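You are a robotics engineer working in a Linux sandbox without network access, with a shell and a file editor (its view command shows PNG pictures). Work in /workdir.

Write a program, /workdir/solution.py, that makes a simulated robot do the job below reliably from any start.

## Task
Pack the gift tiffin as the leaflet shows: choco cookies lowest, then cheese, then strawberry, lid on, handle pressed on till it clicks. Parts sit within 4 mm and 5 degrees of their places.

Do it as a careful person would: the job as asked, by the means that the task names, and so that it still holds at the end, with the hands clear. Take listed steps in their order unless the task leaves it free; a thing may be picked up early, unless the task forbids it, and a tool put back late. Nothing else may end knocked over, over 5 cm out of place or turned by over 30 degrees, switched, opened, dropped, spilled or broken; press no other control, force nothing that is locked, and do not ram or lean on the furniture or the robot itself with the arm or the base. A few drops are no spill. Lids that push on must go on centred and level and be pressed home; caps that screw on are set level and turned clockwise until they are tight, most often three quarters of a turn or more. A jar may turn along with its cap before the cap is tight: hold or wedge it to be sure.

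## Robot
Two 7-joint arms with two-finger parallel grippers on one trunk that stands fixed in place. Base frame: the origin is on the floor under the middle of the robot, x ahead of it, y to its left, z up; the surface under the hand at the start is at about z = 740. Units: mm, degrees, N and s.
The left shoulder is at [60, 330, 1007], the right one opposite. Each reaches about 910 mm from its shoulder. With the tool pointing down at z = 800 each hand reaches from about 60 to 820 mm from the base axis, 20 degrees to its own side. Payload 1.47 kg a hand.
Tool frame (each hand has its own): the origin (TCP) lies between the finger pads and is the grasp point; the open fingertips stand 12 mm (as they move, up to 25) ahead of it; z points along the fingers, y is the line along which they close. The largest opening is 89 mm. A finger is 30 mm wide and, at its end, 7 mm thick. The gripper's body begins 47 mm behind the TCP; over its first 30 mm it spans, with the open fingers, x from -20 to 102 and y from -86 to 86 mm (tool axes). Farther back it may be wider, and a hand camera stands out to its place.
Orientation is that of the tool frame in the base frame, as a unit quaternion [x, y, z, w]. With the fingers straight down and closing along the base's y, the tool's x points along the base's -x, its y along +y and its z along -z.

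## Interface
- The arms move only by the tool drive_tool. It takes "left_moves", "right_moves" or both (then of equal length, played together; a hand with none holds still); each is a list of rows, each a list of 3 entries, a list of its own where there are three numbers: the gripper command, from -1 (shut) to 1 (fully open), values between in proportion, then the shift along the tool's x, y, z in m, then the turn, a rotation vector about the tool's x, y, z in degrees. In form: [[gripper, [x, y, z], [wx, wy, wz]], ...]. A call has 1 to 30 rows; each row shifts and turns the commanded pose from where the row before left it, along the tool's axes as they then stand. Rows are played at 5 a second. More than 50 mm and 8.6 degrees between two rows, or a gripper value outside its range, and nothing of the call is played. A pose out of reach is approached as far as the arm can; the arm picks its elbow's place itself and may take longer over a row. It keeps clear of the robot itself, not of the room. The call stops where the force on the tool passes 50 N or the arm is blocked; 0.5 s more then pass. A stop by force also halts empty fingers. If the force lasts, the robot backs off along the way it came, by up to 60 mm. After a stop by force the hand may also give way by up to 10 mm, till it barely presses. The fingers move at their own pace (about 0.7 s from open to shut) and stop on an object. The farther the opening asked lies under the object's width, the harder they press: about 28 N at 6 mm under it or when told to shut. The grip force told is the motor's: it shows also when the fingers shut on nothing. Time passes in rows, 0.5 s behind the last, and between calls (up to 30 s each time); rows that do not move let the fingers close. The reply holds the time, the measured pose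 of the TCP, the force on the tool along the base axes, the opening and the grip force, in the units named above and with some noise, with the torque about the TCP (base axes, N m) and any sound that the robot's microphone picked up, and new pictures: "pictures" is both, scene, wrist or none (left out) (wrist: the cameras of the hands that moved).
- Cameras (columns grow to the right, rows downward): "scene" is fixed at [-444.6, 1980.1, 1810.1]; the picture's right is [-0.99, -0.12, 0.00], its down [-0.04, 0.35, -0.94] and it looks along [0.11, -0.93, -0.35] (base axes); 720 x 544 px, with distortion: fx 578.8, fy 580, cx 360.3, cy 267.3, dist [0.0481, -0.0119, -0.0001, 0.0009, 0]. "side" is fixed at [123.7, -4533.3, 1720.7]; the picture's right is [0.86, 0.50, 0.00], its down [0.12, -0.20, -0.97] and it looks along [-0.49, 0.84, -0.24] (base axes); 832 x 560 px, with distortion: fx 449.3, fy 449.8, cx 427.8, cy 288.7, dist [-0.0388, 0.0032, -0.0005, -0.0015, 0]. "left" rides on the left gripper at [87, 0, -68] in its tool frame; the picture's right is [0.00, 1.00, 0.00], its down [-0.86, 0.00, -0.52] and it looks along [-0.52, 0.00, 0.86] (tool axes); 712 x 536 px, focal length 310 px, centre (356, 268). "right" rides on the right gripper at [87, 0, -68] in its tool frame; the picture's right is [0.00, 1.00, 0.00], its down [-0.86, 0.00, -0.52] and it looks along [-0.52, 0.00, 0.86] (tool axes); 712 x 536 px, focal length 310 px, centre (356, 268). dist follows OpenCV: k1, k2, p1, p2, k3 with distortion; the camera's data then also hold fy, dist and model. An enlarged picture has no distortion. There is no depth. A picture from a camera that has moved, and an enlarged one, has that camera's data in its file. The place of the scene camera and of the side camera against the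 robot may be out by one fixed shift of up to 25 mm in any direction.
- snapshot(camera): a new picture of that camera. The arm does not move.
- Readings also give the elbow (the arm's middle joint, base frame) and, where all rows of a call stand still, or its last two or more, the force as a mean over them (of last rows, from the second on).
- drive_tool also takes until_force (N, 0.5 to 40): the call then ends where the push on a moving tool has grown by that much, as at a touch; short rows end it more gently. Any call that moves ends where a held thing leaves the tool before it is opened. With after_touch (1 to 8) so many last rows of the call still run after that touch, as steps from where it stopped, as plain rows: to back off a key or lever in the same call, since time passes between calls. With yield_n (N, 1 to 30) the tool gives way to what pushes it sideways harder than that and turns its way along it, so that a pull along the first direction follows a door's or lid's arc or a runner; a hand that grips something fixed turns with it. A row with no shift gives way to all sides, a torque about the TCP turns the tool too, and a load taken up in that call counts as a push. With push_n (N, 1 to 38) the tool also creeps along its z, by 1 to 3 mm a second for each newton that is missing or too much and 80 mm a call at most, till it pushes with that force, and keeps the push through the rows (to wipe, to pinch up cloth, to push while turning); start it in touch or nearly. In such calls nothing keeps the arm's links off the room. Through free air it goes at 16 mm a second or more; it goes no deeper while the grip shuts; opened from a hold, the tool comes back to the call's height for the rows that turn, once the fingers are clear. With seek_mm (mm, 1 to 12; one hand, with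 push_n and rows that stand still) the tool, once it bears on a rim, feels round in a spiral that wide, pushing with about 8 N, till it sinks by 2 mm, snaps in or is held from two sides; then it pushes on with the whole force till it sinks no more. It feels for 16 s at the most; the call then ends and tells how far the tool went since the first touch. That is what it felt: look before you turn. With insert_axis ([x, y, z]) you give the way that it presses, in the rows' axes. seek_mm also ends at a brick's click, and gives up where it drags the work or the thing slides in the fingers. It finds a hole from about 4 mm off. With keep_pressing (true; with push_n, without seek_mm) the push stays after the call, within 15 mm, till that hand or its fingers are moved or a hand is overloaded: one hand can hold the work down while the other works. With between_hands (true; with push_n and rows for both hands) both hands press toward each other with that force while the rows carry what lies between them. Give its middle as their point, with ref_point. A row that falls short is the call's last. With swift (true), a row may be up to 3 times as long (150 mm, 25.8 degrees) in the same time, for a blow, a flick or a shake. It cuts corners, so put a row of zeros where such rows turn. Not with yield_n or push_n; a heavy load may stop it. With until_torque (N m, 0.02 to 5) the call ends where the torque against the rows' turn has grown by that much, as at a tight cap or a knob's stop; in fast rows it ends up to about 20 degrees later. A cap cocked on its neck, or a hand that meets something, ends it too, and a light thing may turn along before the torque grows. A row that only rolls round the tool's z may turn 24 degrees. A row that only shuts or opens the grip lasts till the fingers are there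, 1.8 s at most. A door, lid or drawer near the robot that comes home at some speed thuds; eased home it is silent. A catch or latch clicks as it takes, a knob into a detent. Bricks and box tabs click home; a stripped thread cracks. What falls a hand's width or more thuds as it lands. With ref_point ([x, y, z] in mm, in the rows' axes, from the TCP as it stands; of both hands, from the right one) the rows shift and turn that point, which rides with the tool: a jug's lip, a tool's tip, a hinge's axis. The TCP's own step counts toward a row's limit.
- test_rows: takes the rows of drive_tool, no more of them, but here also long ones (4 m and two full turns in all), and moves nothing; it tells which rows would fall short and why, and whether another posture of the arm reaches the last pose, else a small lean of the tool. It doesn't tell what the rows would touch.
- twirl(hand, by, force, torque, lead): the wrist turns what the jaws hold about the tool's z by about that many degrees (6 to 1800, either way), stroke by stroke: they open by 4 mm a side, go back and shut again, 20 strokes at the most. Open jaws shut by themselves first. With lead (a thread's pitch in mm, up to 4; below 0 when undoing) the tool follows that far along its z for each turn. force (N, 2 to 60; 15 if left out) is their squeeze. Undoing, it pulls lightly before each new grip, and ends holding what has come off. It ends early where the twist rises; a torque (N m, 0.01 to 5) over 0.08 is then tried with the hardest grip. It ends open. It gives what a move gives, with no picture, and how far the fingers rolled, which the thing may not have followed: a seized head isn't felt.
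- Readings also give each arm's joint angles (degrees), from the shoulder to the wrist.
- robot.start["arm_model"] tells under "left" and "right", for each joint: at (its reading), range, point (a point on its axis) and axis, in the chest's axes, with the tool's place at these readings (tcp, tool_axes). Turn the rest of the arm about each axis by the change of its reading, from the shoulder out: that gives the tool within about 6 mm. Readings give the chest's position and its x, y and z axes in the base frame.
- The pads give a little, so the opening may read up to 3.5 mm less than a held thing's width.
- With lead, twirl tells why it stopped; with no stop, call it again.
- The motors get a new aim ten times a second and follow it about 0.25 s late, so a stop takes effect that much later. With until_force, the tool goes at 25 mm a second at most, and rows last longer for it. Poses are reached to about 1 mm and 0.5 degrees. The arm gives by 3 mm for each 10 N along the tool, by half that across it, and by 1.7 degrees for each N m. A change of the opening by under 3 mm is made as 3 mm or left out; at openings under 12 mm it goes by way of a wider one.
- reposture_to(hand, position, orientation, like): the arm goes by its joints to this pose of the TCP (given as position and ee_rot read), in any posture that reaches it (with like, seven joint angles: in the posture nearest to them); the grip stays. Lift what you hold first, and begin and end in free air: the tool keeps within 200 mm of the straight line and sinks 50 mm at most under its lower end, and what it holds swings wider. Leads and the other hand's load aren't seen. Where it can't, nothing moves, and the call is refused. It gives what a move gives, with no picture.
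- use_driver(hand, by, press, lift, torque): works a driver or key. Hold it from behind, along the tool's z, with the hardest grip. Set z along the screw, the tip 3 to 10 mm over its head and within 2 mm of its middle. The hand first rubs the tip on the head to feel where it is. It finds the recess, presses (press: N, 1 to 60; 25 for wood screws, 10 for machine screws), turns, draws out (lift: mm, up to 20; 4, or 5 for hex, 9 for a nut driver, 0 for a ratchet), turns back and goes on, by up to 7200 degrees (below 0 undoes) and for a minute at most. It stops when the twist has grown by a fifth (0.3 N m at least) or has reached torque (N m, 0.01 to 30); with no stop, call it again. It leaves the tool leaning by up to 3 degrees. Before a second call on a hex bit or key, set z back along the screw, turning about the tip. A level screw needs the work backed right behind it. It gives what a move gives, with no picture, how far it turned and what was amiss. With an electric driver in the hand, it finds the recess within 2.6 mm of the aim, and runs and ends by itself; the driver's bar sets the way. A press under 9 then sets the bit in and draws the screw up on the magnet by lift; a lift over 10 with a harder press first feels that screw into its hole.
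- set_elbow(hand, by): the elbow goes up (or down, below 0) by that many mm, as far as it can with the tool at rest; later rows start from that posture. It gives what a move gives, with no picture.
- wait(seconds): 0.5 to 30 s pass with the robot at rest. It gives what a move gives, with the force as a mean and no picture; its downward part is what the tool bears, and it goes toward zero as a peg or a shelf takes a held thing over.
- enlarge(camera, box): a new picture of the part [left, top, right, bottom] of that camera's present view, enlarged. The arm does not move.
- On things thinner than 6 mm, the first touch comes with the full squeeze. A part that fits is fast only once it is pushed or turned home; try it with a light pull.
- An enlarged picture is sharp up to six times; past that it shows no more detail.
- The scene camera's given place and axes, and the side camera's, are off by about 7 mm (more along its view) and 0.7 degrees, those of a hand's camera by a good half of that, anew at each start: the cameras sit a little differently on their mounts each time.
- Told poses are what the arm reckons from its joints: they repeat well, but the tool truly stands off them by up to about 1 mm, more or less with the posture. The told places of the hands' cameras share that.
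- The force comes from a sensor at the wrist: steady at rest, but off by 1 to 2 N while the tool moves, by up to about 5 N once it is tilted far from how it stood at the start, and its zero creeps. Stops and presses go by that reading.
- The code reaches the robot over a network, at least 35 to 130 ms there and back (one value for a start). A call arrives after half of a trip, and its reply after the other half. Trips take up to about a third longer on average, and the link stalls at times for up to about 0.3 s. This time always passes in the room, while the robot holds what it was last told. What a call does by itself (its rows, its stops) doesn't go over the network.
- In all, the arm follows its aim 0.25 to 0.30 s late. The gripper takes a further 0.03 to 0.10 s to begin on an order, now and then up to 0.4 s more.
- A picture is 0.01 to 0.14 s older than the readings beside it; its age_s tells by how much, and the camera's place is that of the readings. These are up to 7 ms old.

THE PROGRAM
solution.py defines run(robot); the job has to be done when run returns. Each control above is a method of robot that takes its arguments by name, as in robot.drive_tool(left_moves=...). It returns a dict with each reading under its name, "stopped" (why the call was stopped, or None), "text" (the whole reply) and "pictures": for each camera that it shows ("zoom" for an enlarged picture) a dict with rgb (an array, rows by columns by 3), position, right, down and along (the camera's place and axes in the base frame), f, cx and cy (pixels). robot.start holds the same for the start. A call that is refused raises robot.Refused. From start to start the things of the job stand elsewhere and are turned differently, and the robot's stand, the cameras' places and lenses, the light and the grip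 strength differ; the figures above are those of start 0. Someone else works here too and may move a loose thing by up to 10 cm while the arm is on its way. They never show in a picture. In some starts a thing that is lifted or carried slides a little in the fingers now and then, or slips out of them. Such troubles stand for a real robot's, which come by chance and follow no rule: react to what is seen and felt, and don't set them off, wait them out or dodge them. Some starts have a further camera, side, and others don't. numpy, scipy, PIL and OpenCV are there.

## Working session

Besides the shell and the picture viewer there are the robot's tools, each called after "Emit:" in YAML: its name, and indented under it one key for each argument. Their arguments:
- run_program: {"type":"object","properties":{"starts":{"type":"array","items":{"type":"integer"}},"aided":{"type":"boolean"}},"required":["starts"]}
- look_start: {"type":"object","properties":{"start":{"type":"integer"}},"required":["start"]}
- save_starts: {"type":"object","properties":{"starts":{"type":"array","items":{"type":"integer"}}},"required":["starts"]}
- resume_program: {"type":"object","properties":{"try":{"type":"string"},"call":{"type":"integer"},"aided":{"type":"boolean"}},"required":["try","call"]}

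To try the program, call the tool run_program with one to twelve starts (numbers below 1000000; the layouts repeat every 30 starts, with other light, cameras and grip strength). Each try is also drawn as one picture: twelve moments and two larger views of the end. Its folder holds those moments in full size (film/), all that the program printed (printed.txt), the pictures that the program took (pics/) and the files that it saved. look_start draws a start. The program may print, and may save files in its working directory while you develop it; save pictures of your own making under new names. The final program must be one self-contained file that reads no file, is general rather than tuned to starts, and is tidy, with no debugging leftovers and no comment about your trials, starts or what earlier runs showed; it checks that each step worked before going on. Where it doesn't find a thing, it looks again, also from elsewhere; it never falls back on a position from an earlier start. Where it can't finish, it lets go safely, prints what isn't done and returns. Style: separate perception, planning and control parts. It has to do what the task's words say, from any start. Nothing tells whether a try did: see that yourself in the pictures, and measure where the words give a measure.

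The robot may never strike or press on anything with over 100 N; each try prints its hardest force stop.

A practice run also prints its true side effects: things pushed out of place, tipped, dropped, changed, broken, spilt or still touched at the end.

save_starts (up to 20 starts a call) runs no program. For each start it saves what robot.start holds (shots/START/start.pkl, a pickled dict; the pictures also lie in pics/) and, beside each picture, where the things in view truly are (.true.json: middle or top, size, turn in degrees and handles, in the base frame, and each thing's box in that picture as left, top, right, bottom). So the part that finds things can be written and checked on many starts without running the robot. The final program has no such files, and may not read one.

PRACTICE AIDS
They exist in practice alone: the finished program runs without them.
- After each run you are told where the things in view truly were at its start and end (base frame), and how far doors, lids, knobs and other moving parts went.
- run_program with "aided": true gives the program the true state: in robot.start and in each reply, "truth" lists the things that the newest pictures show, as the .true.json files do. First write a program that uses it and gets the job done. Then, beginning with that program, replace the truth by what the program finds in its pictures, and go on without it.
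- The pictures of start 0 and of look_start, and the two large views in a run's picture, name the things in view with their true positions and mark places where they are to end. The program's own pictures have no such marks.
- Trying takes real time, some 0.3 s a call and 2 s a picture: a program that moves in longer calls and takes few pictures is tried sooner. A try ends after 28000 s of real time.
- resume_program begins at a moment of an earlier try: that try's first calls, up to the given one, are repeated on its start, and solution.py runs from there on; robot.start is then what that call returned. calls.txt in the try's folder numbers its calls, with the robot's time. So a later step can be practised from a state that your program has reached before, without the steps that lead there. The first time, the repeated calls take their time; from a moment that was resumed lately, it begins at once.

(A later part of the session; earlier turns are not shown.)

```bash
cd /workdir/dev; cat src/3_perception.py
```

```text
# ======================================================================================
# Perception
# ======================================================================================

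COLOUR_AXES = np.array([[1 / 3, 1 / 3, 1 / 3], [2, -2, 0], [0, 2, -2]], np.float32)
ON_LEVEL = (20, 20, 0, 0, 0, 20)    # leeway of a pose: shifts, then turns
ANYHOW = (10, 10, 10, 15, 15, 15)
TWISTED = (3, 1, 3, 5, 8, 10)


def told_pose(picture):
    pose = np.eye(4)
    pose[:3] = np.array([picture[key] for key in ('right', 'down', 'along', 'position')]).T
    return pose


@dataclass
class Camera:
    """A hand's camera: its pose in the tool as told and as calibrated, and its colour cast."""
    hand: str
    told: np.ndarray
    mount: np.ndarray
    cast: tuple = (0, 0, 0)


class View:
    """A picture of a hand camera, taken with the fingers at some opening."""

    def __init__(self, picture, camera, opening):
        self.hand, self.rgb = camera.hand, picture['rgb']
        self.tool = told_pose(picture) @ inverse(camera.told)
        self.pose = self.tool @ camera.mount
        self.focal, self.middle = picture['f'], np.array([picture['cx'], picture['cy']]) - 0.5
        smooth = cv2.GaussianBlur(self.rgb.astype(np.float32), (0, 0), 0.7)
        self.colours = np.log(smooth + 12) @ COLOUR_AXES.T - np.float32(camera.cast)
        self.open = np.pad(np.ones(np.subtract(self.rgb.shape[:2], 6), np.uint8), 3)
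        self.hide_boxes(self.tool, [*finger_boxes(opening), PALM_BOX])

    @property
    def eye(self):
        return self.pose[:3, 3]

    def project(self, points):
        local = (points - self.eye) @ self.pose[:3, :3]
        return self.middle + self.focal * local[..., :2] / np.maximum(local[..., 2:], 5)

    def hide(self, points):
        """Marks what lies behind a convex body as out of sight."""
        hull = cv2.convexHull(self.project(points).round().astype(np.int32))
        cv2.fillConvexPoly(self.open, hull, 0)
        cv2.polylines(self.open, [hull], True, 0, 6)

    def hide_boxes(self, pose, boxes):
        for box in boxes:
            self.hide(transform(pose, np.array(list(itertools.product(*box.T)))))

    def read(self, points):
        """The colours at a 2-d array of points, and whether these are in sight."""
        pixels = self.project(points).astype(np.float32)
        return (cv2.remap(self.colours, pixels, None, cv2.INTER_LINEAR, None, cv2.BORDER_REPLICATE),
                cv2.remap(self.open, pixels, None, cv2.INTER_NEAREST) > 0)

    def share_in_sight(self, points):
        return self.read(points[None])[1].mean()

    def worth(self, points):
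        """How well points on the table are seen: best from close by and from straight above."""
        way = self.eye - points
        return (300 * way[..., 2] / (way ** 2).sum(axis=-1)) ** 2


# ---- Calibration ----------------------------------------------------------------------

def meeting_depths(baselines, first, second):
    """How far along two unit rays they pass closest to each other."""
    cos = (first * second).sum(axis=1)
    a, b = (baselines * first).sum(axis=1), (baselines * second).sum(axis=1)
    return np.array([a - cos * b, cos * a - b]) / (1 - cos ** 2 + 1e-9)


def match_features(views):
    """Spots seen in two views: the two views' numbers and the two rays in camera axes."""
    sift, spots, matches = cv2.SIFT_create(1500, contrastThreshold=0.015), [], []
    for view in views:
        keys, looks = sift.detectAndCompute(cv2.cvtColor(view.rgb, cv2.COLOR_RGB2GRAY), view.open)
        pixels = cv2.KeyPoint_convert(keys) - 0.25 - view.middle
        spots.append((unit(np.c_[pixels, np.full(len(keys), view.focal)]), unit(np.sqrt(looks))))
    for i, j in itertools.combinations(range(len(views)), 2):
        likeness = spots[i][1] @ spots[j][1].T
        partner = likeness.argmax(axis=1)
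        runner_up, best = np.sort(likeness, axis=1)[:, -2:].T
        first, second = spots[i][0], spots[j][0][partner]
        a, b = first @ views[i].pose[:3, :3].T, second @ views[j].pose[:3, :3].T
        baseline = views[j].eye - views[i].eye
        depths = meeting_depths(baseline, a, b)
        good = ((likeness.argmax(axis=0)[partner] == np.arange(len(partner)))
                & (1 - best < 0.7 * (1 - runner_up))
                & (np.abs((unit(np.cross(baseline, a)) * b).sum(axis=1)) < 0.04)
                & (depths.min(axis=0) > 150) & (depths.max(axis=0) < 2000))
        matches += [(i, j, p, q) for p, q in zip(first[good], second[good])]
    if len(matches) < 100:
        raise Trouble('the hand cameras show too little to be calibrated')
    return [np.array(column) for column in zip(*matches)]


def adjust_mounts(mounts, views, matches, play):
    """The mounts, within about play of these, that make the views agree; and their shared spots."""
    i, j, first, second = matches
    leeway = np.repeat([(play, 0.4)] * len(mounts) + [(0.5, 0.05)] * len(views), 3, axis=1)

    def corrected(unknowns):
        fixes = [make_pose(row[:3], row[3:]) for row in unknowns.reshape(-1, 6) * leeway]
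        return {hand: fix @ mounts[hand] for hand, fix in zip(mounts, fixes)}, fixes[len(mounts):]

    def rays(unknowns):
        cameras, fixes = corrected(unknowns)
        poses = np.array([view.tool @ cameras[view.hand] @ fix for view, fix in zip(views, fixes)])
        a = np.einsum('nij,nj->ni', poses[i, :3, :3], first)
        b = np.einsum('nij,nj->ni', poses[j, :3, :3], second)
        baselines = poses[j, :3, 3] - poses[i, :3, 3]
        normal_a, normal_b = np.cross(baselines, a), np.cross(baselines, b)
        miss = (normal_a * b).sum(axis=1) / np.sqrt((normal_a ** 2 + normal_b ** 2).sum(axis=1))
        spots = poses[i, :3, 3] + a * meeting_depths(baselines, a, b)[0][:, None]
        return miss * views[0].focal, spots

    def residuals(unknowns, tolerance):
        miss = rays(unknowns)[0] / tolerance
        return np.r_[np.sign(miss) * np.sqrt(np.log1p(miss ** 2)) * tolerance / 0.4, unknowns]

    unknowns = np.zeros(leeway.size)
    for tolerance in (2.4, 0.6):
        unknowns = least_squares(residuals, unknowns, args=(tolerance,), max_nfev=15).x
    miss, spots = rays(unknowns)
    return corrected(unknowns)[0], spots[np.abs(miss) < 0.8]


def trim_mount(mount, views):
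    """Shifts a camera's mount so that the open finger pads show where they are."""
    views = [copy(view) for view in views]
    for view in views:
        view.pose, view.open = mount, np.ones_like(view.open)
    fits = [fit_shape(PAD_EDGES, views, shift(*guess), (3, 3, 3, 0, 0, 0), reach=3)
            for guess in itertools.product((-4, 0, 4), repeat=3)]
    best = max(fits, key=lambda fit: fit.main - 0.02 * np.linalg.norm(fit.pose[:3, 3]))
    return inverse(best.pose) @ mount


def calibrate(views):
    """The mount of each hand's camera, and the spots that several views show."""
    matches, told = match_features(views), {view.hand: CAMERA_IN_TOOL for view in views}
    mounts = {hand: trim_mount(mount, [view for view in views if view.hand == hand])
              for hand, mount in adjust_mounts(told, views, matches, 4)[0].items()}
    return adjust_mounts(mounts, views, matches, 0.15)


def colour_cast(views):
    """How a camera's colours are off, going by the table's."""
    grid = np.mgrid[250:650:10, -300:600:10, TABLE:TABLE + 1].T[0]
    hues = np.vstack([colours[in_sight] for colours, in_sight in (view.read(grid) for view in views)])
    return np.r_[0, np.clip(np.median(hues, axis=0)[1:] - TABLE_HUE, -0.25, 0.25)]


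# ---- Fitting outlines -----------------------------------------------------------------

@dataclass
class Fit:
    """A measured pose, with the shares of the main outline and of the details that showed."""
    pose: np.ndarray
    main: float
    details: float
    in_sight: float
    hue_error: float

    @property
    def score(self):
        return self.main + self.details

    @property
    def good(self):
        return (min(self.main, self.details) > 0.42 and self.score > 1.05 and self.in_sight > 0.3
                and self.hue_error < 0.3)


def trace_edges(view, outline, reach):
    """Seeks the nearest strong edge within reach across each point of a placed outline."""
    sight = view.eye - outline[:, PLACE]
    across = unit(np.cross(outline[:, TANGENT], sight))
    points = outline[:, PLACE] + outline[:, BAR] * across
    grain = max(0.3, np.linalg.norm(sight, axis=1).mean() / view.focal)
    reach = max(reach, 1.5 * grain)
    steps = np.arange(-np.ceil(2 * reach / grain) - 2, np.ceil(2 * reach / grain) + 3) * grain / 2
    colours, in_sight = view.read(points[:, None] + steps[:, None] * across[:, None])
    slope = 8 * ndimage.gaussian_filter1d(colours, 1.5, axis=1, order=1)
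    wanted = outline[:, COLOUR]
    strength = np.where(wanted.any(axis=1)[:, None], np.einsum('nsc,nc->ns', slope, wanted),
                        np.linalg.norm(slope, axis=2))
    left, peak, right = strength[:, :-2], strength[:, 1:-1], strength[:, 2:]
    is_peak = (peak >= left) & (peak > right) & (peak > 0) & in_sight[:, 1:-1]
    merit = is_peak * np.sqrt(np.abs(peak)) * np.exp(-(steps[1:-1] / reach) ** 2)
    best = np.arange(len(points)), merit.argmax(axis=1)
    bend = np.maximum(2 * peak - left - right, 1e-6)
    offsets = steps[1:-1][best[1]] + np.clip(((right - left) / bend)[best], -1, 1) * grain / 4
    facing = (np.cross(across, outline[:, TANGENT]) * outline[:, OUTWARD]).sum(axis=1) > -0.65
    seen = in_sight[:, len(steps) // 2] & facing
    trust = seen * is_peak[best] * np.tanh(np.maximum(peak[best] - 0.02, 0) / 0.13)
    return points, across, offsets, trust, seen, np.full(len(points), grain)


def fit_shape(shape, views, guess, leeway=ON_LEVEL, axes=None, reach=6.0):
    """Pulls a shape from a guessed pose onto the edges in the views. leeway counts in axes."""
    axes = make_pose(guess[:3, 3]) if axes is None else axes
    held, leeway = inverse(axes) @ guess, np.maximum(leeway, 1e-3)
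    change, pose = np.zeros(6), guess
    bare = ~np.concatenate([shape.hidden_from(transform(inverse(guess), view.eye)) for view in views])
    for width in (reach, reach, reach / 2, 2, 1.2, 1.2):
        outline = placed(pose, shape.outline)
        traced = zip(*(trace_edges(view, outline, width) for view in views))
        points, across, offsets, trust, seen, grain = map(np.concatenate, traced)
        trust, seen = trust * bare, seen & bare
        levers, normals = transform(inverse(axes), points), across @ axes[:3, :3]
        effect = np.c_[normals, np.radians(np.cross(levers, normals))]
        step = np.zeros(6)
        for tolerance in (width, width / 2, width / 3):
            miss = (offsets - effect @ step) / np.maximum(tolerance, grain / 2)
            weighted = effect.T * trust / (1 + miss ** 2) ** 2 / (0.5 + grain ** 2)
            step = np.linalg.solve(weighted @ effect + np.diag(leeway ** -2.0),
                                   weighted @ offsets - change / leeway ** 2)
        change += step
        pose = axes @ make_pose(change[:3], change[3:]) @ held
    support = trust * np.exp(-((offsets - effect @ step) / (0.8 + 0.6 * grain)) ** 2)
    is_main = np.tile(np.arange(len(outline)) < len(shape.main), len(views))
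    main, details = (support[part].sum() / max(seen[part].sum(), 8) for part in (is_main, ~is_main))
    inside = (0.72 * points[is_main] + 0.28 * points[is_main].mean(axis=0)).reshape(len(views), 1, -1, 3)
    hues = np.vstack([colours[in_sight][:, 1:] for colours, in_sight in map(View.read, views, inside)])
    hue_error = np.linalg.norm(np.median(hues, axis=0) - shape.hue) if len(hues) else np.inf
    return Fit(pose, main, details if seen[~is_main].sum() >= 8 else main, seen[is_main].mean(),
               hue_error)


def best_fit(shape, views, guesses, leeway=ON_LEVEL, axes=None, hops=0):
    """The best fit from several guesses and then from so many random hops around the best."""
    best = max((fit_shape(shape, views, guess, leeway, axes) for guess in guesses),
               key=lambda fit: fit.score)
    for number, hop in enumerate(np.random.default_rng(0).normal(size=(hops, 6))):
        hop *= np.multiply(leeway, 0.7 if number % 2 else 0.25)
        about = make_pose(best.pose[:3, 3]) if axes is None else axes
        guess = about @ make_pose(hop[:3], hop[3:]) @ inverse(about) @ best.pose
        best = max(best, fit_shape(shape, views, guess, leeway, axes), key=lambda fit: fit.score)
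    return best


# ---- Searching ------------------------------------------------------------------------

def edge_map(views, low, high, z, cell):
    """Colour slopes along x and along y on a level plane, as the views see it together."""
    grid = np.stack(np.meshgrid(*(np.arange(a, b, cell) for a, b in zip(low, high)), [z],
                                indexing='ij'), axis=-1)[:, :, 0]
    total, weights = 0, 0.02
    for view in views:
        colours, in_sight = view.read(grid)
        slopes = np.array(np.gradient(colours, axis=(0, 1)))
        size = np.sqrt((slopes ** 2).sum(axis=(0, 3)))
        weight = in_sight * view.worth(grid)
        total, weights = total + slopes * (weight / (size + 0.04))[..., None], weights + weight
    return (total / weights[..., None]).astype(np.float32)


def spot_shape(shape, views, low, high, stances, count):
    """The likeliest poses of a shape within a rectangle of the table, in any of the stances."""
    cell = 1.5 if shape.hue == TIN.hue else 2.5
    half = int((np.linalg.norm(shape.main[:, :2], axis=1).max() + 10) / cell)
    scores, kinds, poses = [], [], []
    for stance in stances:
        slopes = edge_map(views, np.subtract(low, half * cell), np.add(high, half * cell),
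                          TABLE + transform(stance, shape.middle)[2], cell)
        for yaw in shape.main_yaws:
            outline = placed(spin(yaw * Z) @ stance, shape.main)
            across = np.cross(outline[:, TANGENT], Z)[:, :2]
            rows, columns = np.rint((outline[:, :2] + outline[:, BAR] * across) / cell).T.astype(int)
            pattern = np.zeros((2, 2 * half + 1, 2 * half + 1, 3), np.float32)
            pattern[:, half + rows, half + columns] = across.T[..., None] * outline[:, COLOUR]
            scores.append(sum(cv2.matchTemplate(*two, cv2.TM_CCORR) for two in zip(slopes, pattern)))
            kinds.append(make_pose((*low, TABLE), yaw * Z) @ stance)
    score, kind = np.max(scores, axis=0), np.argmax(scores, axis=0)
    for _ in range(count):
        row, column = map(int, np.unravel_index(score.argmax(), score.shape))
        poses.append(shift(cell * row, cell * column) @ kinds[kind[row, column]])
        cv2.circle(score, (column, row), int(45 / cell), -1e3, -1)
    return poses


def best_views(views, points, count=3):
    merits = [view.share_in_sight(points) ** 3 * view.worth(points.mean(axis=0)) for view in views]
    return [views[k] for k in np.argsort(merits)[::-1][:count] if merits[k] >= 0.15 * max(merits)]


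def fit_level(shape, views, guess):
    rough = fit_shape(shape, views, guess)
    if rough.main < 0.25 or rough.hue_error > 0.4:
        return rough
    return best_fit(shape, views, [guess @ make_pose(slide * X, yaw * Z) for yaw in shape.detail_yaws
                                   for slide in ((-9, 0, 9) if shape is HANDLE else (0,))])


def fit_lying(shape, views, guess):
    guesses = [guess @ spin(side * X) @ make_pose(slide * X, (a, 0, b)) for side, slide, a, b
               in itertools.product((0, 180), (-9, 0, 9), (-8, 8), (-8, 8))]
    return best_fit(shape, views, guesses, ANYHOW, hops=20)


def fit_leaning(shape, views, guess):
    """First the rim, leaning any way, then the turn of the details about its axis."""
    middle = make_pose(shape.middle)
    rim = Shape(colourless(placed(inverse(middle), shape.main)), shape.hue)
    guesses = [guess @ middle @ make_pose((x, y, 0), rotation(yaw * Z) @ (20 * X)) for x, y, yaw
               in itertools.product((-7, 0, 7), (-7, 0, 7), range(0, 360, 60))]
    pose = best_fit(rim, views, guesses, ANYHOW, hops=30).pose @ inverse(middle)
    if pose[2, 3] < TABLE + 2 and tilt_of(pose) < 4:
        return fit_level(shape, views, shift(*pose[:2, 3], TABLE))
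    return best_fit(shape, views, [pose @ spin(yaw * Z) for yaw in shape.detail_yaws], ANYHOW, hops=20)


def find_shape(shape, views, low, high, count, dropped=False):
    """Good fits of a shape within a rectangle, the best first. A dropped one may lean on others."""
    searches = {fit_level: [STANDING if shape is HANDLE else np.eye(4)]}
    if shape is HANDLE:
        searches[fit_lying] = [shift(z=level) @ LYING for level in (0, 8, 16)]
    elif dropped and shape in (TIN, LID):
        searches[fit_leaning] = [shift(z=level) for level in (5, 15, 30, 45)]
    fits = [(fitter(shape, best_views(views, transform(guess, shape.points)), guess), fitter)
            for fitter, stances in searches.items()
            for guess in spot_shape(shape, views, low, high, stances, count)]
    fits.sort(key=lambda pair: 0.1 * (pair[1] is fit_leaning) - pair[0].score)
    return [fit for fit, _ in fits if fit.good]


def find_leaflet(spots):
    """Points all over the leaflet, from the spots that lie on a board which leans back."""
    lean, width, height = 0.58, 430, 265
    spots = spots[(spots[:, 2] > TABLE + 30) & (spots[:, 2] < TABLE + height) & (spots[:, 0] > 400)]
    best = np.zeros((0, 2)), 0
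    for yaw in np.arange(-45, 45, 0.5):
        local = (spots - TABLE * Z) @ rotation(yaw * Z)
        foot = local[:, 0] - lean * local[:, 2]
        counts, limits = np.histogram(foot, np.arange(300, 1200, 4))
        on_board = np.abs(foot - limits[counts.argmax()] - 2) < 4
        if on_board.sum() > len(best[0]):
            best = np.c_[foot, local[:, 1]][on_board], yaw
    if len(best[0]) < 30:
        return np.zeros((0, 3))
    foot, (right, left) = best[0][:, 0].mean(), np.percentile(best[0][:, 1], (1, 99))
    y, z = np.mgrid[min(right, left - width + 20):max(left, right + width - 20):10, 0:height + 6:10]
    board = np.c_[foot + lean * z.ravel(), y.ravel(), z.ravel()]
    return transform(make_pose(TABLE * Z, best[1] * Z), board)


def measure_held(shape, views, expected):
    """The fit of a part in the fingers of the first view's hand, with its pose in that tool."""
    leeway = np.array({TIN: (0.3, 0, 5, 0.1, 8, 3), LID: (5, 0, 4, 0.1, 8, 0),
                       HANDLE: (6, 0.1, 5, 6, 8, 0.3)}.get(shape, (5, 0, 4, 0, 0, 0)))
    slides = range(0, 26 if shape is TIN else 11, 5)
    if shape in COOKIES.values():
        shape = replace(shape, main=colourless(shape.main))
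    elif len(views) > 1:
        shape = Shape(colourless(shape.outline), shape.hue, core=shape.core)
    tool = views[0].tool
    pads = tool @ shift(y=expected[1, 3], z=14)
    guesses = [tool @ shift(z=slide) @ expected for slide in slides]
    unmoved = fit_shape(shape, views, guesses[0], leeway / 4, pads, 2)
    slid = best_fit(shape, views, guesses, leeway, pads, hops=30)
    fit = slid if slid.main > 0.55 and slid.score > unmoved.score + 0.1 else unmoved
    if fit.score < 1:
        fit = best_fit(shape, views, guesses, np.maximum(leeway, TWISTED), pads, hops=40)
    fit.pose = inverse(tool) @ fit.pose
    return fit


def came_along(shape, view, held, left_at):
    """Whether a part shows in the fingers rather than where they were to leave it."""
    along, behind = (fit_shape(shape, [view], pose, (1, 1, 1, 0, 0, 0), reach=2)
                     for pose in (view.tool @ held, left_at))
    return along.score > max(behind.score, 1.0)


def fit_rods(carrier, views, sides):
    rows = carrier.shape.details
    rows = rows[(rows[:, BAR.start] > 0) & np.isin(np.sign(rows[:, 0]), sides)]
    bars = Shape(rows, carrier.shape.hue, core=carrier.shape.core)
    fits = [fit_shape(bars, views, carrier.pose @ shift(*guess), (1, 1, 0, 0, 0, 1), reach=2)
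            for guess in itertools.product(range(-4, 5, 2), repeat=2)]
    return max(fits, key=lambda fit: fit.main - 0.015 * distance(fit.pose, carrier.pose))


def measure_rods(carrier, views):
    """The frame's pose by its two rods; what sits on them has some play."""
    fits = [fit_rods(carrier, views, side) for side in (1, -1)]
    a, b = transform(fits[0].pose, ROD_OFFSET * X), transform(fits[1].pose, -ROD_OFFSET * X)
    fainter = min(fits, key=lambda fit: fit.main)
    return replace(fainter, pose=make_pose((a + b) / 2, heading(a - b) * Z))


def anchor(view, carrier):
    """Shifts a far view so that it shows the carrier's rods where they stand."""
    fit = fit_rods(carrier, [view], (1, -1))
    if fit.main > 0.4:
        view.pose = make_pose(carrier.place - fit.pose[:3, 3]) @ view.pose


# ---- What stands where ----------------------------------------------------------------

WORK_AREA = (150, -520), (860, 880)
STRAY = 130


@dataclass(eq=False)
class Thing:
    name: str
    shape: Shape
    pose: np.ndarray = None
    sure: bool = True
    pressed: bool = False
    misses: int = 0    # how often it stopped above its seat
    checks: int = 0    # how often it was measured at its seat

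    @property
    def place(self):
        return self.pose[:3, 3]

    @property
    def points(self):
        return transform(self.pose, self.shape.points)

    def apart_from(self, other):
        return np.linalg.norm((self.place - other.place)[:2])


class Scene:
    """The things on the table. The carrier is known by whatever is uppermost on it."""

    def __init__(self):
        self.carrier = Thing('carrier', FRAME, sure=False)
        self.tins = [Thing('tin', TIN) for _ in COOKIES]
        self.cookies = [Thing(f'{name} cookies', shape) for name, shape in COOKIES.items()]
        self.lid, self.handle = Thing('lid', LID), Thing('handle', HANDLE)
        self.rest = Thing('handle rest', REST)
        self.on_table = [self.carrier, *self.tins, *self.cookies, self.lid, self.handle, self.rest]
        self.leaflet = np.zeros((0, 3))
        self.table = None    # two corners of the part of its top that things were seen to stand on
        self.tins_packed = 0

    def packing_order(self):
        return [*itertools.chain(*zip(self.tins, self.cookies)), self.lid, self.handle]

    def seat_of(self, part):
        """The pose in which a part ends on the carrier as it stands."""
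        top_tin = tin_level(self.tins_packed - 1)
        height = {TIN: top_tin + TIN_PITCH, LID: top_tin + TIN_HEIGHT - LID_PLUG,
                  HANDLE: ROD_TOP - SOCKET_DEPTH + HANDLE_LEG}.get(part.shape, top_tin + TIN_FLOOR)
        return make_pose((*self.carrier.place[:2], TABLE + height), heading(self.carrier.pose[:, 0]) * Z)

    def carrier_with(self, part):
        """The carrier as it will look with a part in its seat."""
        if part.shape is TIN:
            return replace(self.carrier, shape=STACKS[self.tins_packed])
        return replace(self.carrier, shape=LIDDED_STACK if part.shape is LID else self.carrier.shape)

    def note_packed(self, part):
        self.on_table.remove(part)
        self.carrier.shape = self.carrier_with(part).shape
        self.tins_packed += part.shape is TIN

    def known(self):
        return [thing for thing in self.on_table if thing.pose is not None]

    def obstacles(self, but=None):
        return np.vstack([self.leaflet, transform(self.carrier.pose, RODS),
                          *(thing.points for thing in self.known() if thing is not but)])

    def locate(self, thing, views, anywhere=False):
        """Seeks a thing around its last place, or anywhere; tells whether it was found."""
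        low, high = WORK_AREA if anywhere else (thing.place[:2] - STRAY, thing.place[:2] + STRAY)
        alike = [transform(other.pose, other.shape.middle) for other in self.known()
                 if other.pose is not thing.pose and other.shape.hue == thing.shape.hue]
        dropped = anywhere and thing.pose is not None
        for fit in find_shape(thing.shape, views, low, high, 2 + len(alike), dropped):
            middle = transform(fit.pose, thing.shape.middle)
            if all(np.hypot(*(middle - other)[:2]) > 70 or middle[2] > other[2] + 10 for other in alike):
                thing.pose = fit.pose
                return True
        return False

    def measure_carrier(self, carrier, views):
        """Measures a carrier by its rods, also if it has been moved; tells whether it was seen."""
        fit = measure_rods(carrier, views)
        if fit.main < 0.7:
            if not self.follow(carrier, views):
                return False
            fit = measure_rods(carrier, views)
        carrier.pose = fit.pose
        return True

    def locate_in_seat(self, part, views):
        fit = best_fit(part.shape, views, [self.seat_of(part)], (5, 5, 1, 1, 1, 5), hops=12)
        if fit.good:
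            part.pose = fit.pose
            part.checks += 1
        return fit.good

    def follow(self, thing, views):
        """Measures a thing anew, also if it has been moved; tells whether it was seen."""
        leeway = (10, 10, 1, 1, 1, 10) if thing.shape is HANDLE else ON_LEVEL
        fit = fit_shape(thing.shape, views, thing.pose, leeway)
        if fit.good and fit.score > 1.3 and fit.details > 0.55:
            thing.pose = fit.pose
            return True
        return self.locate(thing, views)

    def refresh(self, views, but=None):
        """Notices things in plain sight that no longer stand where they did."""
        for thing in self.known():
            plain = [view for view in views
                     if view.share_in_sight(thing.points) > 0.9 and view.worth(thing.place) > 0.2]
            if plain and thing is not but:
                fit = fit_shape(thing.shape, plain, thing.pose)
                if (not fit.good or distance(fit.pose, thing.pose) > 5) and self.locate(thing, plain):
                    thing.sure = thing not in (self.carrier, self.handle)
```

```bash
cd /workdir/dev; cat src/4_planning.py src/5_control.py
```

```text
# ======================================================================================
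# Planning
# ======================================================================================

HANDS = ('left', 'right')
SIDES = {'left': 1, 'right': -1}
SHOULDERS = {'left': np.array([60.0, 330, 1007]), 'right': np.array([60.0, -330, 1007])}
ARM_BASES = np.vstack([arc(70, (*shoulder[:2], 1070), step=10)[:, PLACE]
                       for shoulder in SHOULDERS.values()])
WRIST_BEHIND, WRIST_ASIDE, WRIST_RANGE, ROLL_RANGE = 247, 76, (115, 638), 155
FINGERS_DOWN = spin(180 * X)
LIFT = 70


def other_hand(hand):
    return HANDS[1 - HANDS.index(hand)]


def hand_pose(place, yaw, lean=(0, 0, 0)):
    """Fingers down with the camera standing out toward yaw, then leant by a turn."""
    return make_pose(place, lean) @ spin(yaw * Z) @ FINGERS_DOWN


def yaw_and_lean(pose):
    lean = turn_between(-Z, pose[:3, 2])
    return heading(rotation(-lean) @ pose[:3, 0]), lean


def wrist_roll(hand, pose):
    return wrap(yaw_and_lean(pose)[0] - heading(pose[:3, 3] - SHOULDERS[hand]))


def stretch(hand, pose):
    """The distance from the shoulder to the wrist."""
    x, y, z = transform(inverse(pose), SHOULDERS[hand])
    return np.hypot(np.hypot(x, y) - WRIST_ASIDE, z + WRIST_BEHIND)


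def upright_posture(hand, pose):
    """Rough joint angles for a pose, with the elbow straight up."""
    arm = transform(pose, -WRIST_BEHIND * Z) - SHOULDERS[hand]
    return np.array([-SIDES[hand] * heading(arm), 0, 0, 110, 0, 75,
                     SIDES[hand] * wrist_roll(hand, pose)])


def in_reach(hand, pose):
    return (pose[2, 2] < -0.75 and abs(wrist_roll(hand, pose)) < ROLL_RANGE
            and WRIST_RANGE[0] < stretch(hand, pose)
            and stretch(hand, shift(z=LIFT) @ pose) < WRIST_RANGE[1])


def drawn_in(hand, pose):
    """A pose in free air, moved toward the shoulder as far as it takes to reach it."""
    inward = unit((SHOULDERS[hand] - pose[:3, 3]) * (1, 1, 0))
    for _ in range(100):
        if stretch(hand, pose) > WRIST_RANGE[1] - 8:
            pose = make_pose(4 * inward) @ pose
    return pose


def at_height(pose, z):
    return shift(z=z - pose[2, 3]) @ pose


def clearance(pose, opening, obstacles):
    """The room between the obstacles and the hand on its way along its fingers to a pose."""
    local = transform(inverse(pose), obstacles)
    local = local[np.abs(local[:, :2]).max(axis=1) < 170, None]
    low, high = np.vstack([finger_boxes(opening), BODY_BOXES]).transpose(1, 0, 2)
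    return np.maximum(low - 1000 * Z - local, local - high).max(axis=2).min(initial=50)


SURVEY = [
    {'left': hand_pose((430, 450, 1100), -90), 'right': hand_pose((430, -60, 1100), 100)},
    {'left': hand_pose((540, 450, 1100), 0, -28 * Y), 'right': hand_pose((540, -50, 1100), 0, -28 * Y)},
    {'left': hand_pose((430, 400, 1100), 90), 'right': hand_pose((430, -170, 1100), -90)},
    {'left': hand_pose((480, 380, 1070), 0, -30 * X), 'right': hand_pose((480, -230, 1070), 0, 30 * X)},
    {'left': hand_pose((400, 330, 1080), 0), 'right': hand_pose((400, -150, 1080), 0)}]
PARKED = {'left': hand_pose((380, 560, 1100), 35), 'right': hand_pose((400, -540, 1080), -90, 45 * X)}
LOOKOUTS = [(430, 250), (430, -200), (430, 620), (620, 330), (620, -150), (300, 50)]
HANDOVER = make_pose((440, -90, 1010), -22 * Z)
GRIP_END = 29


def lookout(hand, place):
    """A pose from which the camera looks straight down on the table around a place."""
    yaw = heading(np.subtract(place[:2], SHOULDERS[hand][:2]))
    camera = make_pose((max(place[0], 380), place[1], 1150), (yaw - 90) * Z) @ FINGERS_DOWN
    return drawn_in(hand, camera @ inverse(CAMERA_IN_TOOL))


def viewpoints(hand, present, carrier, load):
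    """Two poses, the nearer first, with the camera above either side of the carrier."""
    aside = shift(x=-42, y=50 if len(load) and load[:, 1].mean() > 0 else -50)
    outward = heading(carrier.place - SHOULDERS[hand])
    roll = heading(carrier.pose[:, 1]) + heading((aside @ CAMERA_IN_TOOL)[:, 3]) - outward
    rolls = np.clip(wrap(roll + np.array([0, 180])), -145, 145)
    middle = (*carrier.place[:2], 1030 + 0.2 * carrier.shape.middle[2])
    return [drawn_in(hand, hand_pose(middle, outward + roll) @ aside)
            for roll in rolls[np.argsort(np.abs(rolls - wrist_roll(hand, present)))]]


def watch_post(carrier):
    """A pose of the right hand from which it sees the carrier from the side."""
    x, y = carrier.place[:2]
    return hand_pose(((x + 400) / 2, np.clip(y - 360, -540, 0), 1080), -90, 45 * X)


def broadside(pose, scene):
    """The left hand's pose over the carrier, turned till the watch post sees the handle's side."""
    about = make_pose(scene.carrier.place)
    sight = unit((about - watch_post(scene.carrier))[:2, 3])
    for turn in sorted(range(-90, 91, 5), key=abs):
        turned = about @ spin(turn * Z) @ inverse(about) @ pose
        if (abs(turned[:2, 0] @ sight) < 0.82 and in_reach('left', at_height(turned, 930))
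                and clearance(turned, FULL_OPENING, scene.leaflet) > 10):
            return turned
    return pose


@dataclass
class Grip:
    """Openings: for coming down on a part, as asked to hold it, as read then, to let it go."""
    ready: float
    hold: float
    width: tuple
    release: float


def grip_for(shape):
    grips = {TIN: Grip(26, 0, (2, 9), 16), LID: Grip(44, 0, (16, 25), 34),
             HANDLE: Grip(30, 0, (9, 22), 30)}
    return grips.get(shape, Grip(70, COOKIE_WIDTH - 3.5, (50.8, 57), COOKIE_WIDTH + 1.3))


def handle_grasp(handle, along, roll, depth):
    """A grasp of the handle's grip. At roll 0 the fingers point the way of the legs."""
    return handle @ make_pose(along * X, roll * X) @ shift(z=fingertip(18) - depth) @ FINGERS_DOWN


def grip_grasps(handle, places):
    """Grasps from above, at places along the handle's grip."""
    depth = 11 if tilt_of(handle) < 45 else 5.5
    return [handle_grasp(pose, along, np.degrees(np.arctan2(-pose[2, 1], pose[2, 2])), depth)
            for pose, along in itertools.product((handle, handle @ spin(180 * Z)), places)]


def socket_grasps(handle):
    """Grasps of the sockets of a handle that lies on its side."""
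    return [pose @ make_pose((ROD_OFFSET, 0, 11 - HANDLE_LEG), np.copysign(90, -pose[2, 1]) * X)
            @ hand_pose((fingertip(12) - 2) * Z, yaw)
            for pose, yaw in itertools.product((handle, handle @ spin(180 * Z)), (90, 270))]


def wall_grasps(tin, turns):
    """Grasps of a tin's wall, at turns from the middle between its ears."""
    wall = shift(y=TIN_WALL, z=TIN_HEIGHT - 27 + fingertip(5))
    return [tin @ spin((side + turn) * Z) @ wall @ spin(flip * Z) @ FINGERS_DOWN
            for side, flip, turn in itertools.product((0, 180), (0, 180), turns)]


def upright_grasps(thing):
    """The poses in which a hand could take a thing up, in groups from best to makeshift."""
    if thing.shape is TIN:
        return [wall_grasps(thing.pose, [0]), wall_grasps(thing.pose, range(-50, 51, 20))]
    if thing.shape is HANDLE:
        return [grip_grasps(thing.pose, [0]), grip_grasps(thing.pose, range(-36, 37, 9)),
                socket_grasps(thing.pose)]
    height = 17.5 + fingertip(20) if thing.shape is LID else 7 + fingertip(COOKIE_WIDTH)
    return [[thing.pose @ hand_pose(height * Z, yaw) for yaw in range(0, 360, 10)]]


def leaning_grasps(thing):
    """The same with the fingers leaning about the line between their tips, to reach farther."""
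    tip = fingertip(grip_for(thing.shape).hold)
    return [[pose @ make_pose((tip - lean / 4.5) * Z, sign * lean * Y) @ shift(z=-tip)
             for pose, sign in itertools.product(poses, (1, -1))]
            for lean in (8, 16, 24, 32) for poses in upright_grasps(thing)]


def handover_grasps(handle):
    return [grip_grasps(handle.pose, (-GRIP_END, GRIP_END))]


def choose(hand, poses, opening, obstacles, least=2.0):
    """Of the poses within reach, the one with the most room and the easiest posture."""
    obstacles, rated = np.vstack([obstacles, ARM_BASES]), []
    for pose in poses:
        room = clearance(pose, opening, obstacles) if in_reach(hand, pose) else -np.inf
        if room >= least:
            strain = 4 * (wrist_roll(hand, pose) / 100) ** 2 + max(0, 145 - stretch(hand, pose))
            rated.append((min(room, 25) - strain, pose))
    return max(rated, key=lambda pair: pair[0])[1] if rated else None


def choose_grasp(hand, thing, scene, grasps):
    for poses in grasps(thing):
        grasp = choose(hand, poses, grip_for(thing.shape).ready, scene.obstacles(but=thing))
        if grasp is not None:
            return grasp
    return None


def seatings(part, held, scene):
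    """The poses of the hand that bring a part, held so, to its seat."""
    if part.shape in COOKIES.values():    # the fingers have to stay upright to fit into the tin
        if tilt_of(FINGERS_DOWN @ held) > 4:
            return []
        x, _, z = transform(held, COOKIE_HEIGHT / 2 * Z)
        held = shift(np.clip(x, -4, 4), 0, z + COOKIE_HEIGHT / 2) @ FINGERS_DOWN
    yaws = range(0, 360, 180 if part.shape in (TIN, HANDLE) else 3)
    return [scene.seat_of(part) @ spin(yaw * Z) @ inverse(held) for yaw in yaws]


def choose_seating(hand, part, held, scene):
    if part.shape is HANDLE and hand == 'right':    # that hand has to watch from the side
        return None
    poses = [pose for pose in seatings(part, held, scene) if in_reach(hand, at_height(pose, 930))]
    return choose(hand, poses, grip_for(part.shape).release, scene.obstacles(but=scene.carrier), 6)


def choose_taker(part, scene):
    """The hand that is to take a part up, and its kind of grasps: best one that can seat it."""
    lying = part.shape is HANDLE and tilt_of(part.pose) > 45
    if lying and choose_grasp('right', part, scene, handover_grasps) is not None:
        return 'right', handover_grasps
    for grasps in (upright_grasps, leaning_grasps):
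        options = {hand: choose_grasp(hand, part, scene, grasps) for hand in HANDS}
        seats = {hand: choose_seating(hand, part, inverse(grasp) @ part.pose, scene)
                 for hand, grasp in options.items() if grasp is not None}
        if seats:
            return min(seats, key=lambda hand: seats[hand] is None), grasps
    raise Trouble(f'no hand could get at the {part.name}')


def choose_touch(part, scene):
    """The pose in which the left hand's shut fingers just meet the top of a part."""
    top = {LID: LID_HEIGHT, HANDLE: GRIP_RADIUS}.get(part.shape, COOKIE_TOP)
    turns = range(0, 360, 180 if part.shape is HANDLE else 5)
    poses = [hand_pose(part.place + (top + fingertip(0)) * Z, heading(part.pose[:, 0]) + turn)
             for turn in turns]
    pose = choose('left', poses, 0, scene.obstacles(but=part))
    if pose is None:
        raise Trouble(f'the top of the {part.name} was out of reach')
    return pose


def is_near_seat(part, scene, slack):
    error = inverse(scene.seat_of(part)) @ part.pose
    yaw = wrap(2 * heading(error[:, 0])) / 2 if part.shape in (TIN, HANDLE) else 0
    return (np.linalg.norm(error[:2, 3]) < slack
            and max(abs(error[2, 3]), np.hypot(tilt_of(error), yaw)) < max(slack, 4))


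def is_home(part, scene):
    """Whether a part can be left as it is. At first more is asked than has to be."""
    if part.shape is HANDLE:
        return part.pressed and is_near_seat(part, scene, 12)
    return is_near_seat(part, scene, 3.8 if part.shape is TIN or part.checks > 2 else 2.8)


def nearest_turned(poses, reference):
    return max(poses, key=lambda pose: np.trace(pose[:3, :3].T @ reference[:3, :3]))


def choose_laydown(hand, part, held, scene, taker):
    """The pose in which to set a part down on a free spot where the taker can grasp it."""
    obstacles = scene.obstacles()
    spots = np.mgrid[280:681:20, -400:701:20].reshape(2, -1).T
    spans = np.array([np.linalg.norm(spots - SHOULDERS[name][:2], axis=1) for name in (hand, taker)])
    spots = spots[(spans.max(axis=0) < 630) & (spans.min(axis=0) > 270)]
    room = np.array([np.linalg.norm(obstacles[:, :2] - spot, axis=1).min() for spot in spots])
    room = np.c_[room, spots - scene.table[0], scene.table[1] - spots].min(axis=1)
    merit = np.minimum(room, 130) - 0.02 * np.linalg.norm(spots - (450, 0), axis=1)
    stances = [STANDING, LYING, LYING @ spin(180 * Z)] if part.shape is HANDLE else [np.eye(4)]
    resting = min(stances, key=lambda stance: (stance @ inverse(held))[2, 2])
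    footprint = transform(resting, part.shape.points)[:, :2]
    middle = (footprint.min(axis=0) + footprint.max(axis=0)) / 2
    for k in np.argsort(-merit)[:40]:
        if room[k] < np.linalg.norm(footprint - middle, axis=1).max() + 8:
            continue
        lying = [make_pose((*spots[k], TABLE), yaw * Z) @ shift(*-middle) @ resting
                 for yaw in range(0, 360, 20)]
        best = choose(hand, [pose @ inverse(held) for pose in lying], grip_for(part.shape).ready,
                      obstacles, 8)
        if best is not None:
            grasps = handover_grasps if tilt_of(resting) > 45 else upright_grasps
            if choose_grasp(taker, replace(part, pose=best @ held), scene, grasps) is not None:
                return best
    raise Trouble(f'there is no free spot for the {part.name}')


def suits_handover(held):
    """Whether the handle is held at an end of its grip, so that a second hand has room."""
    return abs(held[0, 0]) > 0.9 and abs(inverse(held)[0, 3]) > GRIP_END - 12


def plan_handover(held):
    """Poses of the right hand, which holds the handle from its side, and of the taking left."""
    if held[2, 1] < 0:
        held = held @ spin(180 * Z)
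    giver = inverse(held) @ shift(z=20)
    roll = np.degrees(np.arctan2(giver[1, 2], -giver[2, 2]))
    taker_roll = min(0.0, roll - 88)
    handle = HANDOVER @ spin(-(0.62 * roll + 0.38 * taker_roll) * X)
    along = giver[0, 3] - 39 * np.sign(giver[0, 3])
    return handle @ inverse(held), handle_grasp(handle, along, taker_roll, 11)


def travel_height(pose, load):
    """The height of the TCP at which the hand and its load pass over all that is on the table."""
    if not len(load):
        return TABLE + ROD_TOP + 84
    return TABLE + ROD_TOP + 22 - (np.vstack([load, 25 * Z]) @ pose[2, :3]).min()


def track(hand, start, goal, roll, step):
    """Poses from start to goal along which the wrist rolls on from roll without passing its end."""
    (_, lean), (_, goal_lean) = yaw_and_lean(start), yaw_and_lean(goal)
    roll += wrap(wrist_roll(hand, start) - roll)
    goal_roll = wrist_roll(hand, goal)
    if abs(wrap(goal_roll - roll)) < 15:
        goal_roll = roll + wrap(goal_roll - roll)
    first, last = np.r_[start[:3, 3], lean, roll], np.r_[goal[:3, 3], goal_lean, goal_roll]
    for count in itertools.count(max(1, int(np.ceil(distance(start, goal) / step)))):
        poses = [hand_pose(row[:3], heading(row[:3] - SHOULDERS[hand]) + row[6], row[3:6])
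                 for row in np.linspace(first, last, count + 1)]
        if all(np.linalg.norm(turn_of(inverse(a) @ b)) < 8.4 for a, b in itertools.pairwise(poses)):
            return poses[1:], goal_roll


def has_room(pose, load, obstacles):
    points = transform(pose, load)
    tall = obstacles[obstacles[:, 2] > points[:, 2].min() - 12]
    return (points[:, 2].min() > TABLE + 40 and clearance(pose, 55, tall) > 20
            and cdist(points[::3, :2], tall[:, :2]).min(initial=100) > 22)


def low_leg(hand, start, goal, load, scene):
    """The pose nearest to a goal to which a load gets without rising, so that it can't fall far."""
    obstacles = np.vstack([scene.obstacles(), ARM_BASES])
    for place in np.linspace(goal[:3, 3], start[:3, 3], int(distance(start, goal) / 15) + 2):
        stop = at_height(make_pose(place, turn_of(goal)), start[2, 3])
        poses = track(hand, start, stop, wrist_roll(hand, start), 20)[0]
        if all(has_room(pose, load, obstacles) for pose in reversed(poses)):
            return stop
    return start


def plan_route(hand, start, goal, load, scene):
    """Waypoints to a goal: up, over everything on the table, and down. A load goes up late."""
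    if len(load) and start[2, 3] < travel_height(start, load) - 30:
        start = low_leg(hand, start, goal, load, scene)
        if distance(at_height(start, goal[2, 3]), goal) < 1:
            return [start, goal]
    height = max(travel_height(pose, load) for pose in (start, goal))
    between = track(hand, start, goal, wrist_roll(hand, start), 30)[0][1:-1]
    if any(clearance(at_height(pose, height - 45), FULL_OPENING, scene.leaflet) < 30 for pose in between):
        height += scene.leaflet[:, 2].max() - TABLE - ROD_TOP
    aloft = [drawn_in(hand, at_height(pose, max(height, pose[2, 3]))) for pose in (start, goal)]
    return [start, *aloft, goal]


# ======================================================================================
# Control
# ======================================================================================

class Rig:
    """The two arms with their grippers and cameras."""

    def __init__(self, robot):
        self.robot, self.reading = robot, robot.start
        self.aim = {hand: self.pose(hand) for hand in HANDS}
        self.asked = dict.fromkeys(HANDS, FULL_OPENING)
        self.cameras, self.clicks = {}, 0
        for hand in HANDS:
            told = inverse(self.pose(hand)) @ told_pose(robot.start['pictures'][hand])
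            self.cameras[hand] = Camera(hand, told, mount=CAMERA_IN_TOOL)

    def pose(self, hand):
        turn = Rotation.from_quat(self.reading[f'{hand}_ee_rot']).as_rotvec(degrees=True)
        return make_pose(self.reading[f'{hand}_position'], turn)

    def joints(self, hand):
        return self.reading[f'{hand}_joint angles']

    def opening(self, hand):
        return self.reading[f'{hand}_grip_width']

    def force(self, hand):
        return np.array(self.reading[f'{hand}_wrist_force'])

    def call(self, control, **arguments):
        try:
            return getattr(self.robot, control)(**arguments)
        except self.robot.Refused as refusal:
            raise Trouble(f'the robot refused a call: {refusal}') from refusal

    def act(self, control, **arguments):
        self.reading = self.call(control, **arguments)
        for line in self.reading['text'].splitlines():
            if line.startswith('heard'):
                self.clicks += line.count('snap') + line.count('click')

    def correct_aim(self, hand, free):
        """Keeps the aim in step with the robot's own; tells whether the hand fell short of it."""
        error, push = inverse(self.aim[hand]) @ self.pose(hand), abs(self.force(hand)[2])
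        gap = np.linalg.norm(error[:3, 3])
        short = gap > 12 + push or np.linalg.norm(turn_of(error)) > 5
        share = 1 if self.reading['stopped'] or short or (gap > 5 and push < 3) else 0.3 * free
        self.aim[hand] = self.aim[hand] @ make_pose(share * error[:3, 3], share * turn_of(error))
        return short

    def play(self, tracks, **options):
        """Drives the hands through poses, one for each row. Tells whether a touch ended it."""
        length = max(map(len, tracks.values()))
        for begin in range(0, length, 30):
            rows = {}
            for hand, poses in tracks.items():
                poses = (poses + poses[-1:] * length)[begin:min(begin + 30, length)]
                steps = [inverse(a) @ b for a, b in itertools.pairwise([self.aim[hand], *poses])]
                order = float(2 * self.asked[hand] / FULL_OPENING - 1)
                rows[f'{hand}_moves'] = [[order, (step[:3, 3] / 1000).round(6).tolist(),
                                          turn_of(step).round(4).tolist()] for step in steps]
                self.aim[hand] = poses[-1]
            self.act('drive_tool', **rows, **options)
            stopped = self.reading['stopped']
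            short = any([self.correct_aim(hand, free=not options) for hand in tracks])
            if stopped and 'as much as was asked' in stopped:
                return True
            if stopped or short:
                raise Trouble(stopped or 'an arm fell short of its goal')
        return False

    def glide(self, routes, step=40.0, **options):
        """Moves hands through their lists of waypoints and lets them come to rest."""
        tracks = {}
        for hand, waypoints in routes.items():
            roll = SIDES[hand] * self.joints(hand)[6]
            tracks[hand] = []
            for start, goal in itertools.pairwise([self.aim[hand], *waypoints]):
                if not np.allclose(start, goal, atol=1e-3):
                    poses, roll = track(hand, start, goal, roll, step)
                    tracks[hand] += poses
            tracks[hand] += waypoints[-1:] * 2
        return self.play(tracks, **options)

    def feel(self, hand, *waypoints, force=5.0, step=5.0):
        """Moves a hand slowly and stops at a touch; tells whether there was one."""
        return self.glide({hand: waypoints}, step, until_force=force)

    def grip(self, hand, opening):
        before, self.asked[hand] = self.opening(hand), opening
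        for _ in range(3):
            self.play({hand: [self.aim[hand]] * 4})
            if abs(self.opening(hand) - before) > 1:
                break

    def press(self, hand, force):
        """Pushes down from a touch, bit by bit, up to a force or a click, and eases off again."""
        clicks, touch = self.clicks, self.pose(hand)
        for _ in range(24):
            sideways, missing = self.force(hand)[:2], force - self.force(hand)[2]
            if missing < 1.5 or self.clicks > clicks or distance(self.pose(hand), touch) > 9:
                break
            goal = shift(*0.4 * sideways, -np.clip(0.35 * missing, 0.6, 2)) @ self.aim[hand]
            self.play({hand: [goal] * 3}, until_force=20)
        self.glide({hand: [self.pose(hand)]}, 3)

    def seek(self, hand):
        """Feels round under a light push till what the hand holds sinks onto its pegs."""
        rows = {f'{hand}_moves': [[-1, [0, 0, 0], [0, 0, 0]]] * 5}
        self.act('drive_tool', **rows, push_n=10, seek_mm=4,
                 insert_axis=(-self.aim[hand][2, :3]).tolist())
        self.aim[hand] = self.pose(hand)

    def unwind(self, hand, limit):
        """Brings the elbow back up where it has swung round the shoulder by more than a limit."""
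        pose = self.aim[hand]
        if abs(self.joints(hand)[0] - upright_posture(hand, pose)[0]) < limit:
            return
        aloft = drawn_in(hand, at_height(pose, max(1060, pose[2, 3])))
        self.glide({hand: [aloft]})
        with suppress(Trouble):
            self.act('reposture_to', hand=hand, position=aloft[:3, 3].tolist(),
                     orientation=Rotation.from_matrix(aloft[:3, :3]).as_quat().tolist(),
                     like=upright_posture(hand, aloft).tolist())
        self.aim[hand] = self.pose(hand)
        self.glide({hand: [pose]})

    def picture(self, hand):
        return self.call('snapshot', camera=hand)['pictures'][hand]

    def view(self, picture, hand):
        return View(picture, self.cameras[hand], self.opening(hand))

    def look(self, hand, at=None):
        """A view from a hand's camera: the whole picture, or enlarged around some points."""
        if at is None:
            picture = self.picture(hand)
        else:
            whole = self.robot.start['pictures'][hand]
            size = np.array(whole['rgb'].shape[1::-1])
            local = transform(inverse(self.pose(hand) @ self.cameras[hand].mount), at)
            pixels = size / 2 + whole['f'] * local[:, :2] / local[:, 2:]
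            half = size / 2 * np.clip(1.25 * (np.ptp(pixels, axis=0) / size).max(), 0.17, 0.9)
            middle = np.clip((pixels.min(axis=0) + pixels.max(axis=0)) / 2, half, size - half)
            box = np.r_[middle - half, middle + half].astype(int).tolist()
            picture = self.call('enlarge', camera=hand, box=box)['pictures']['zoom']
        return self.view(picture, hand)
```

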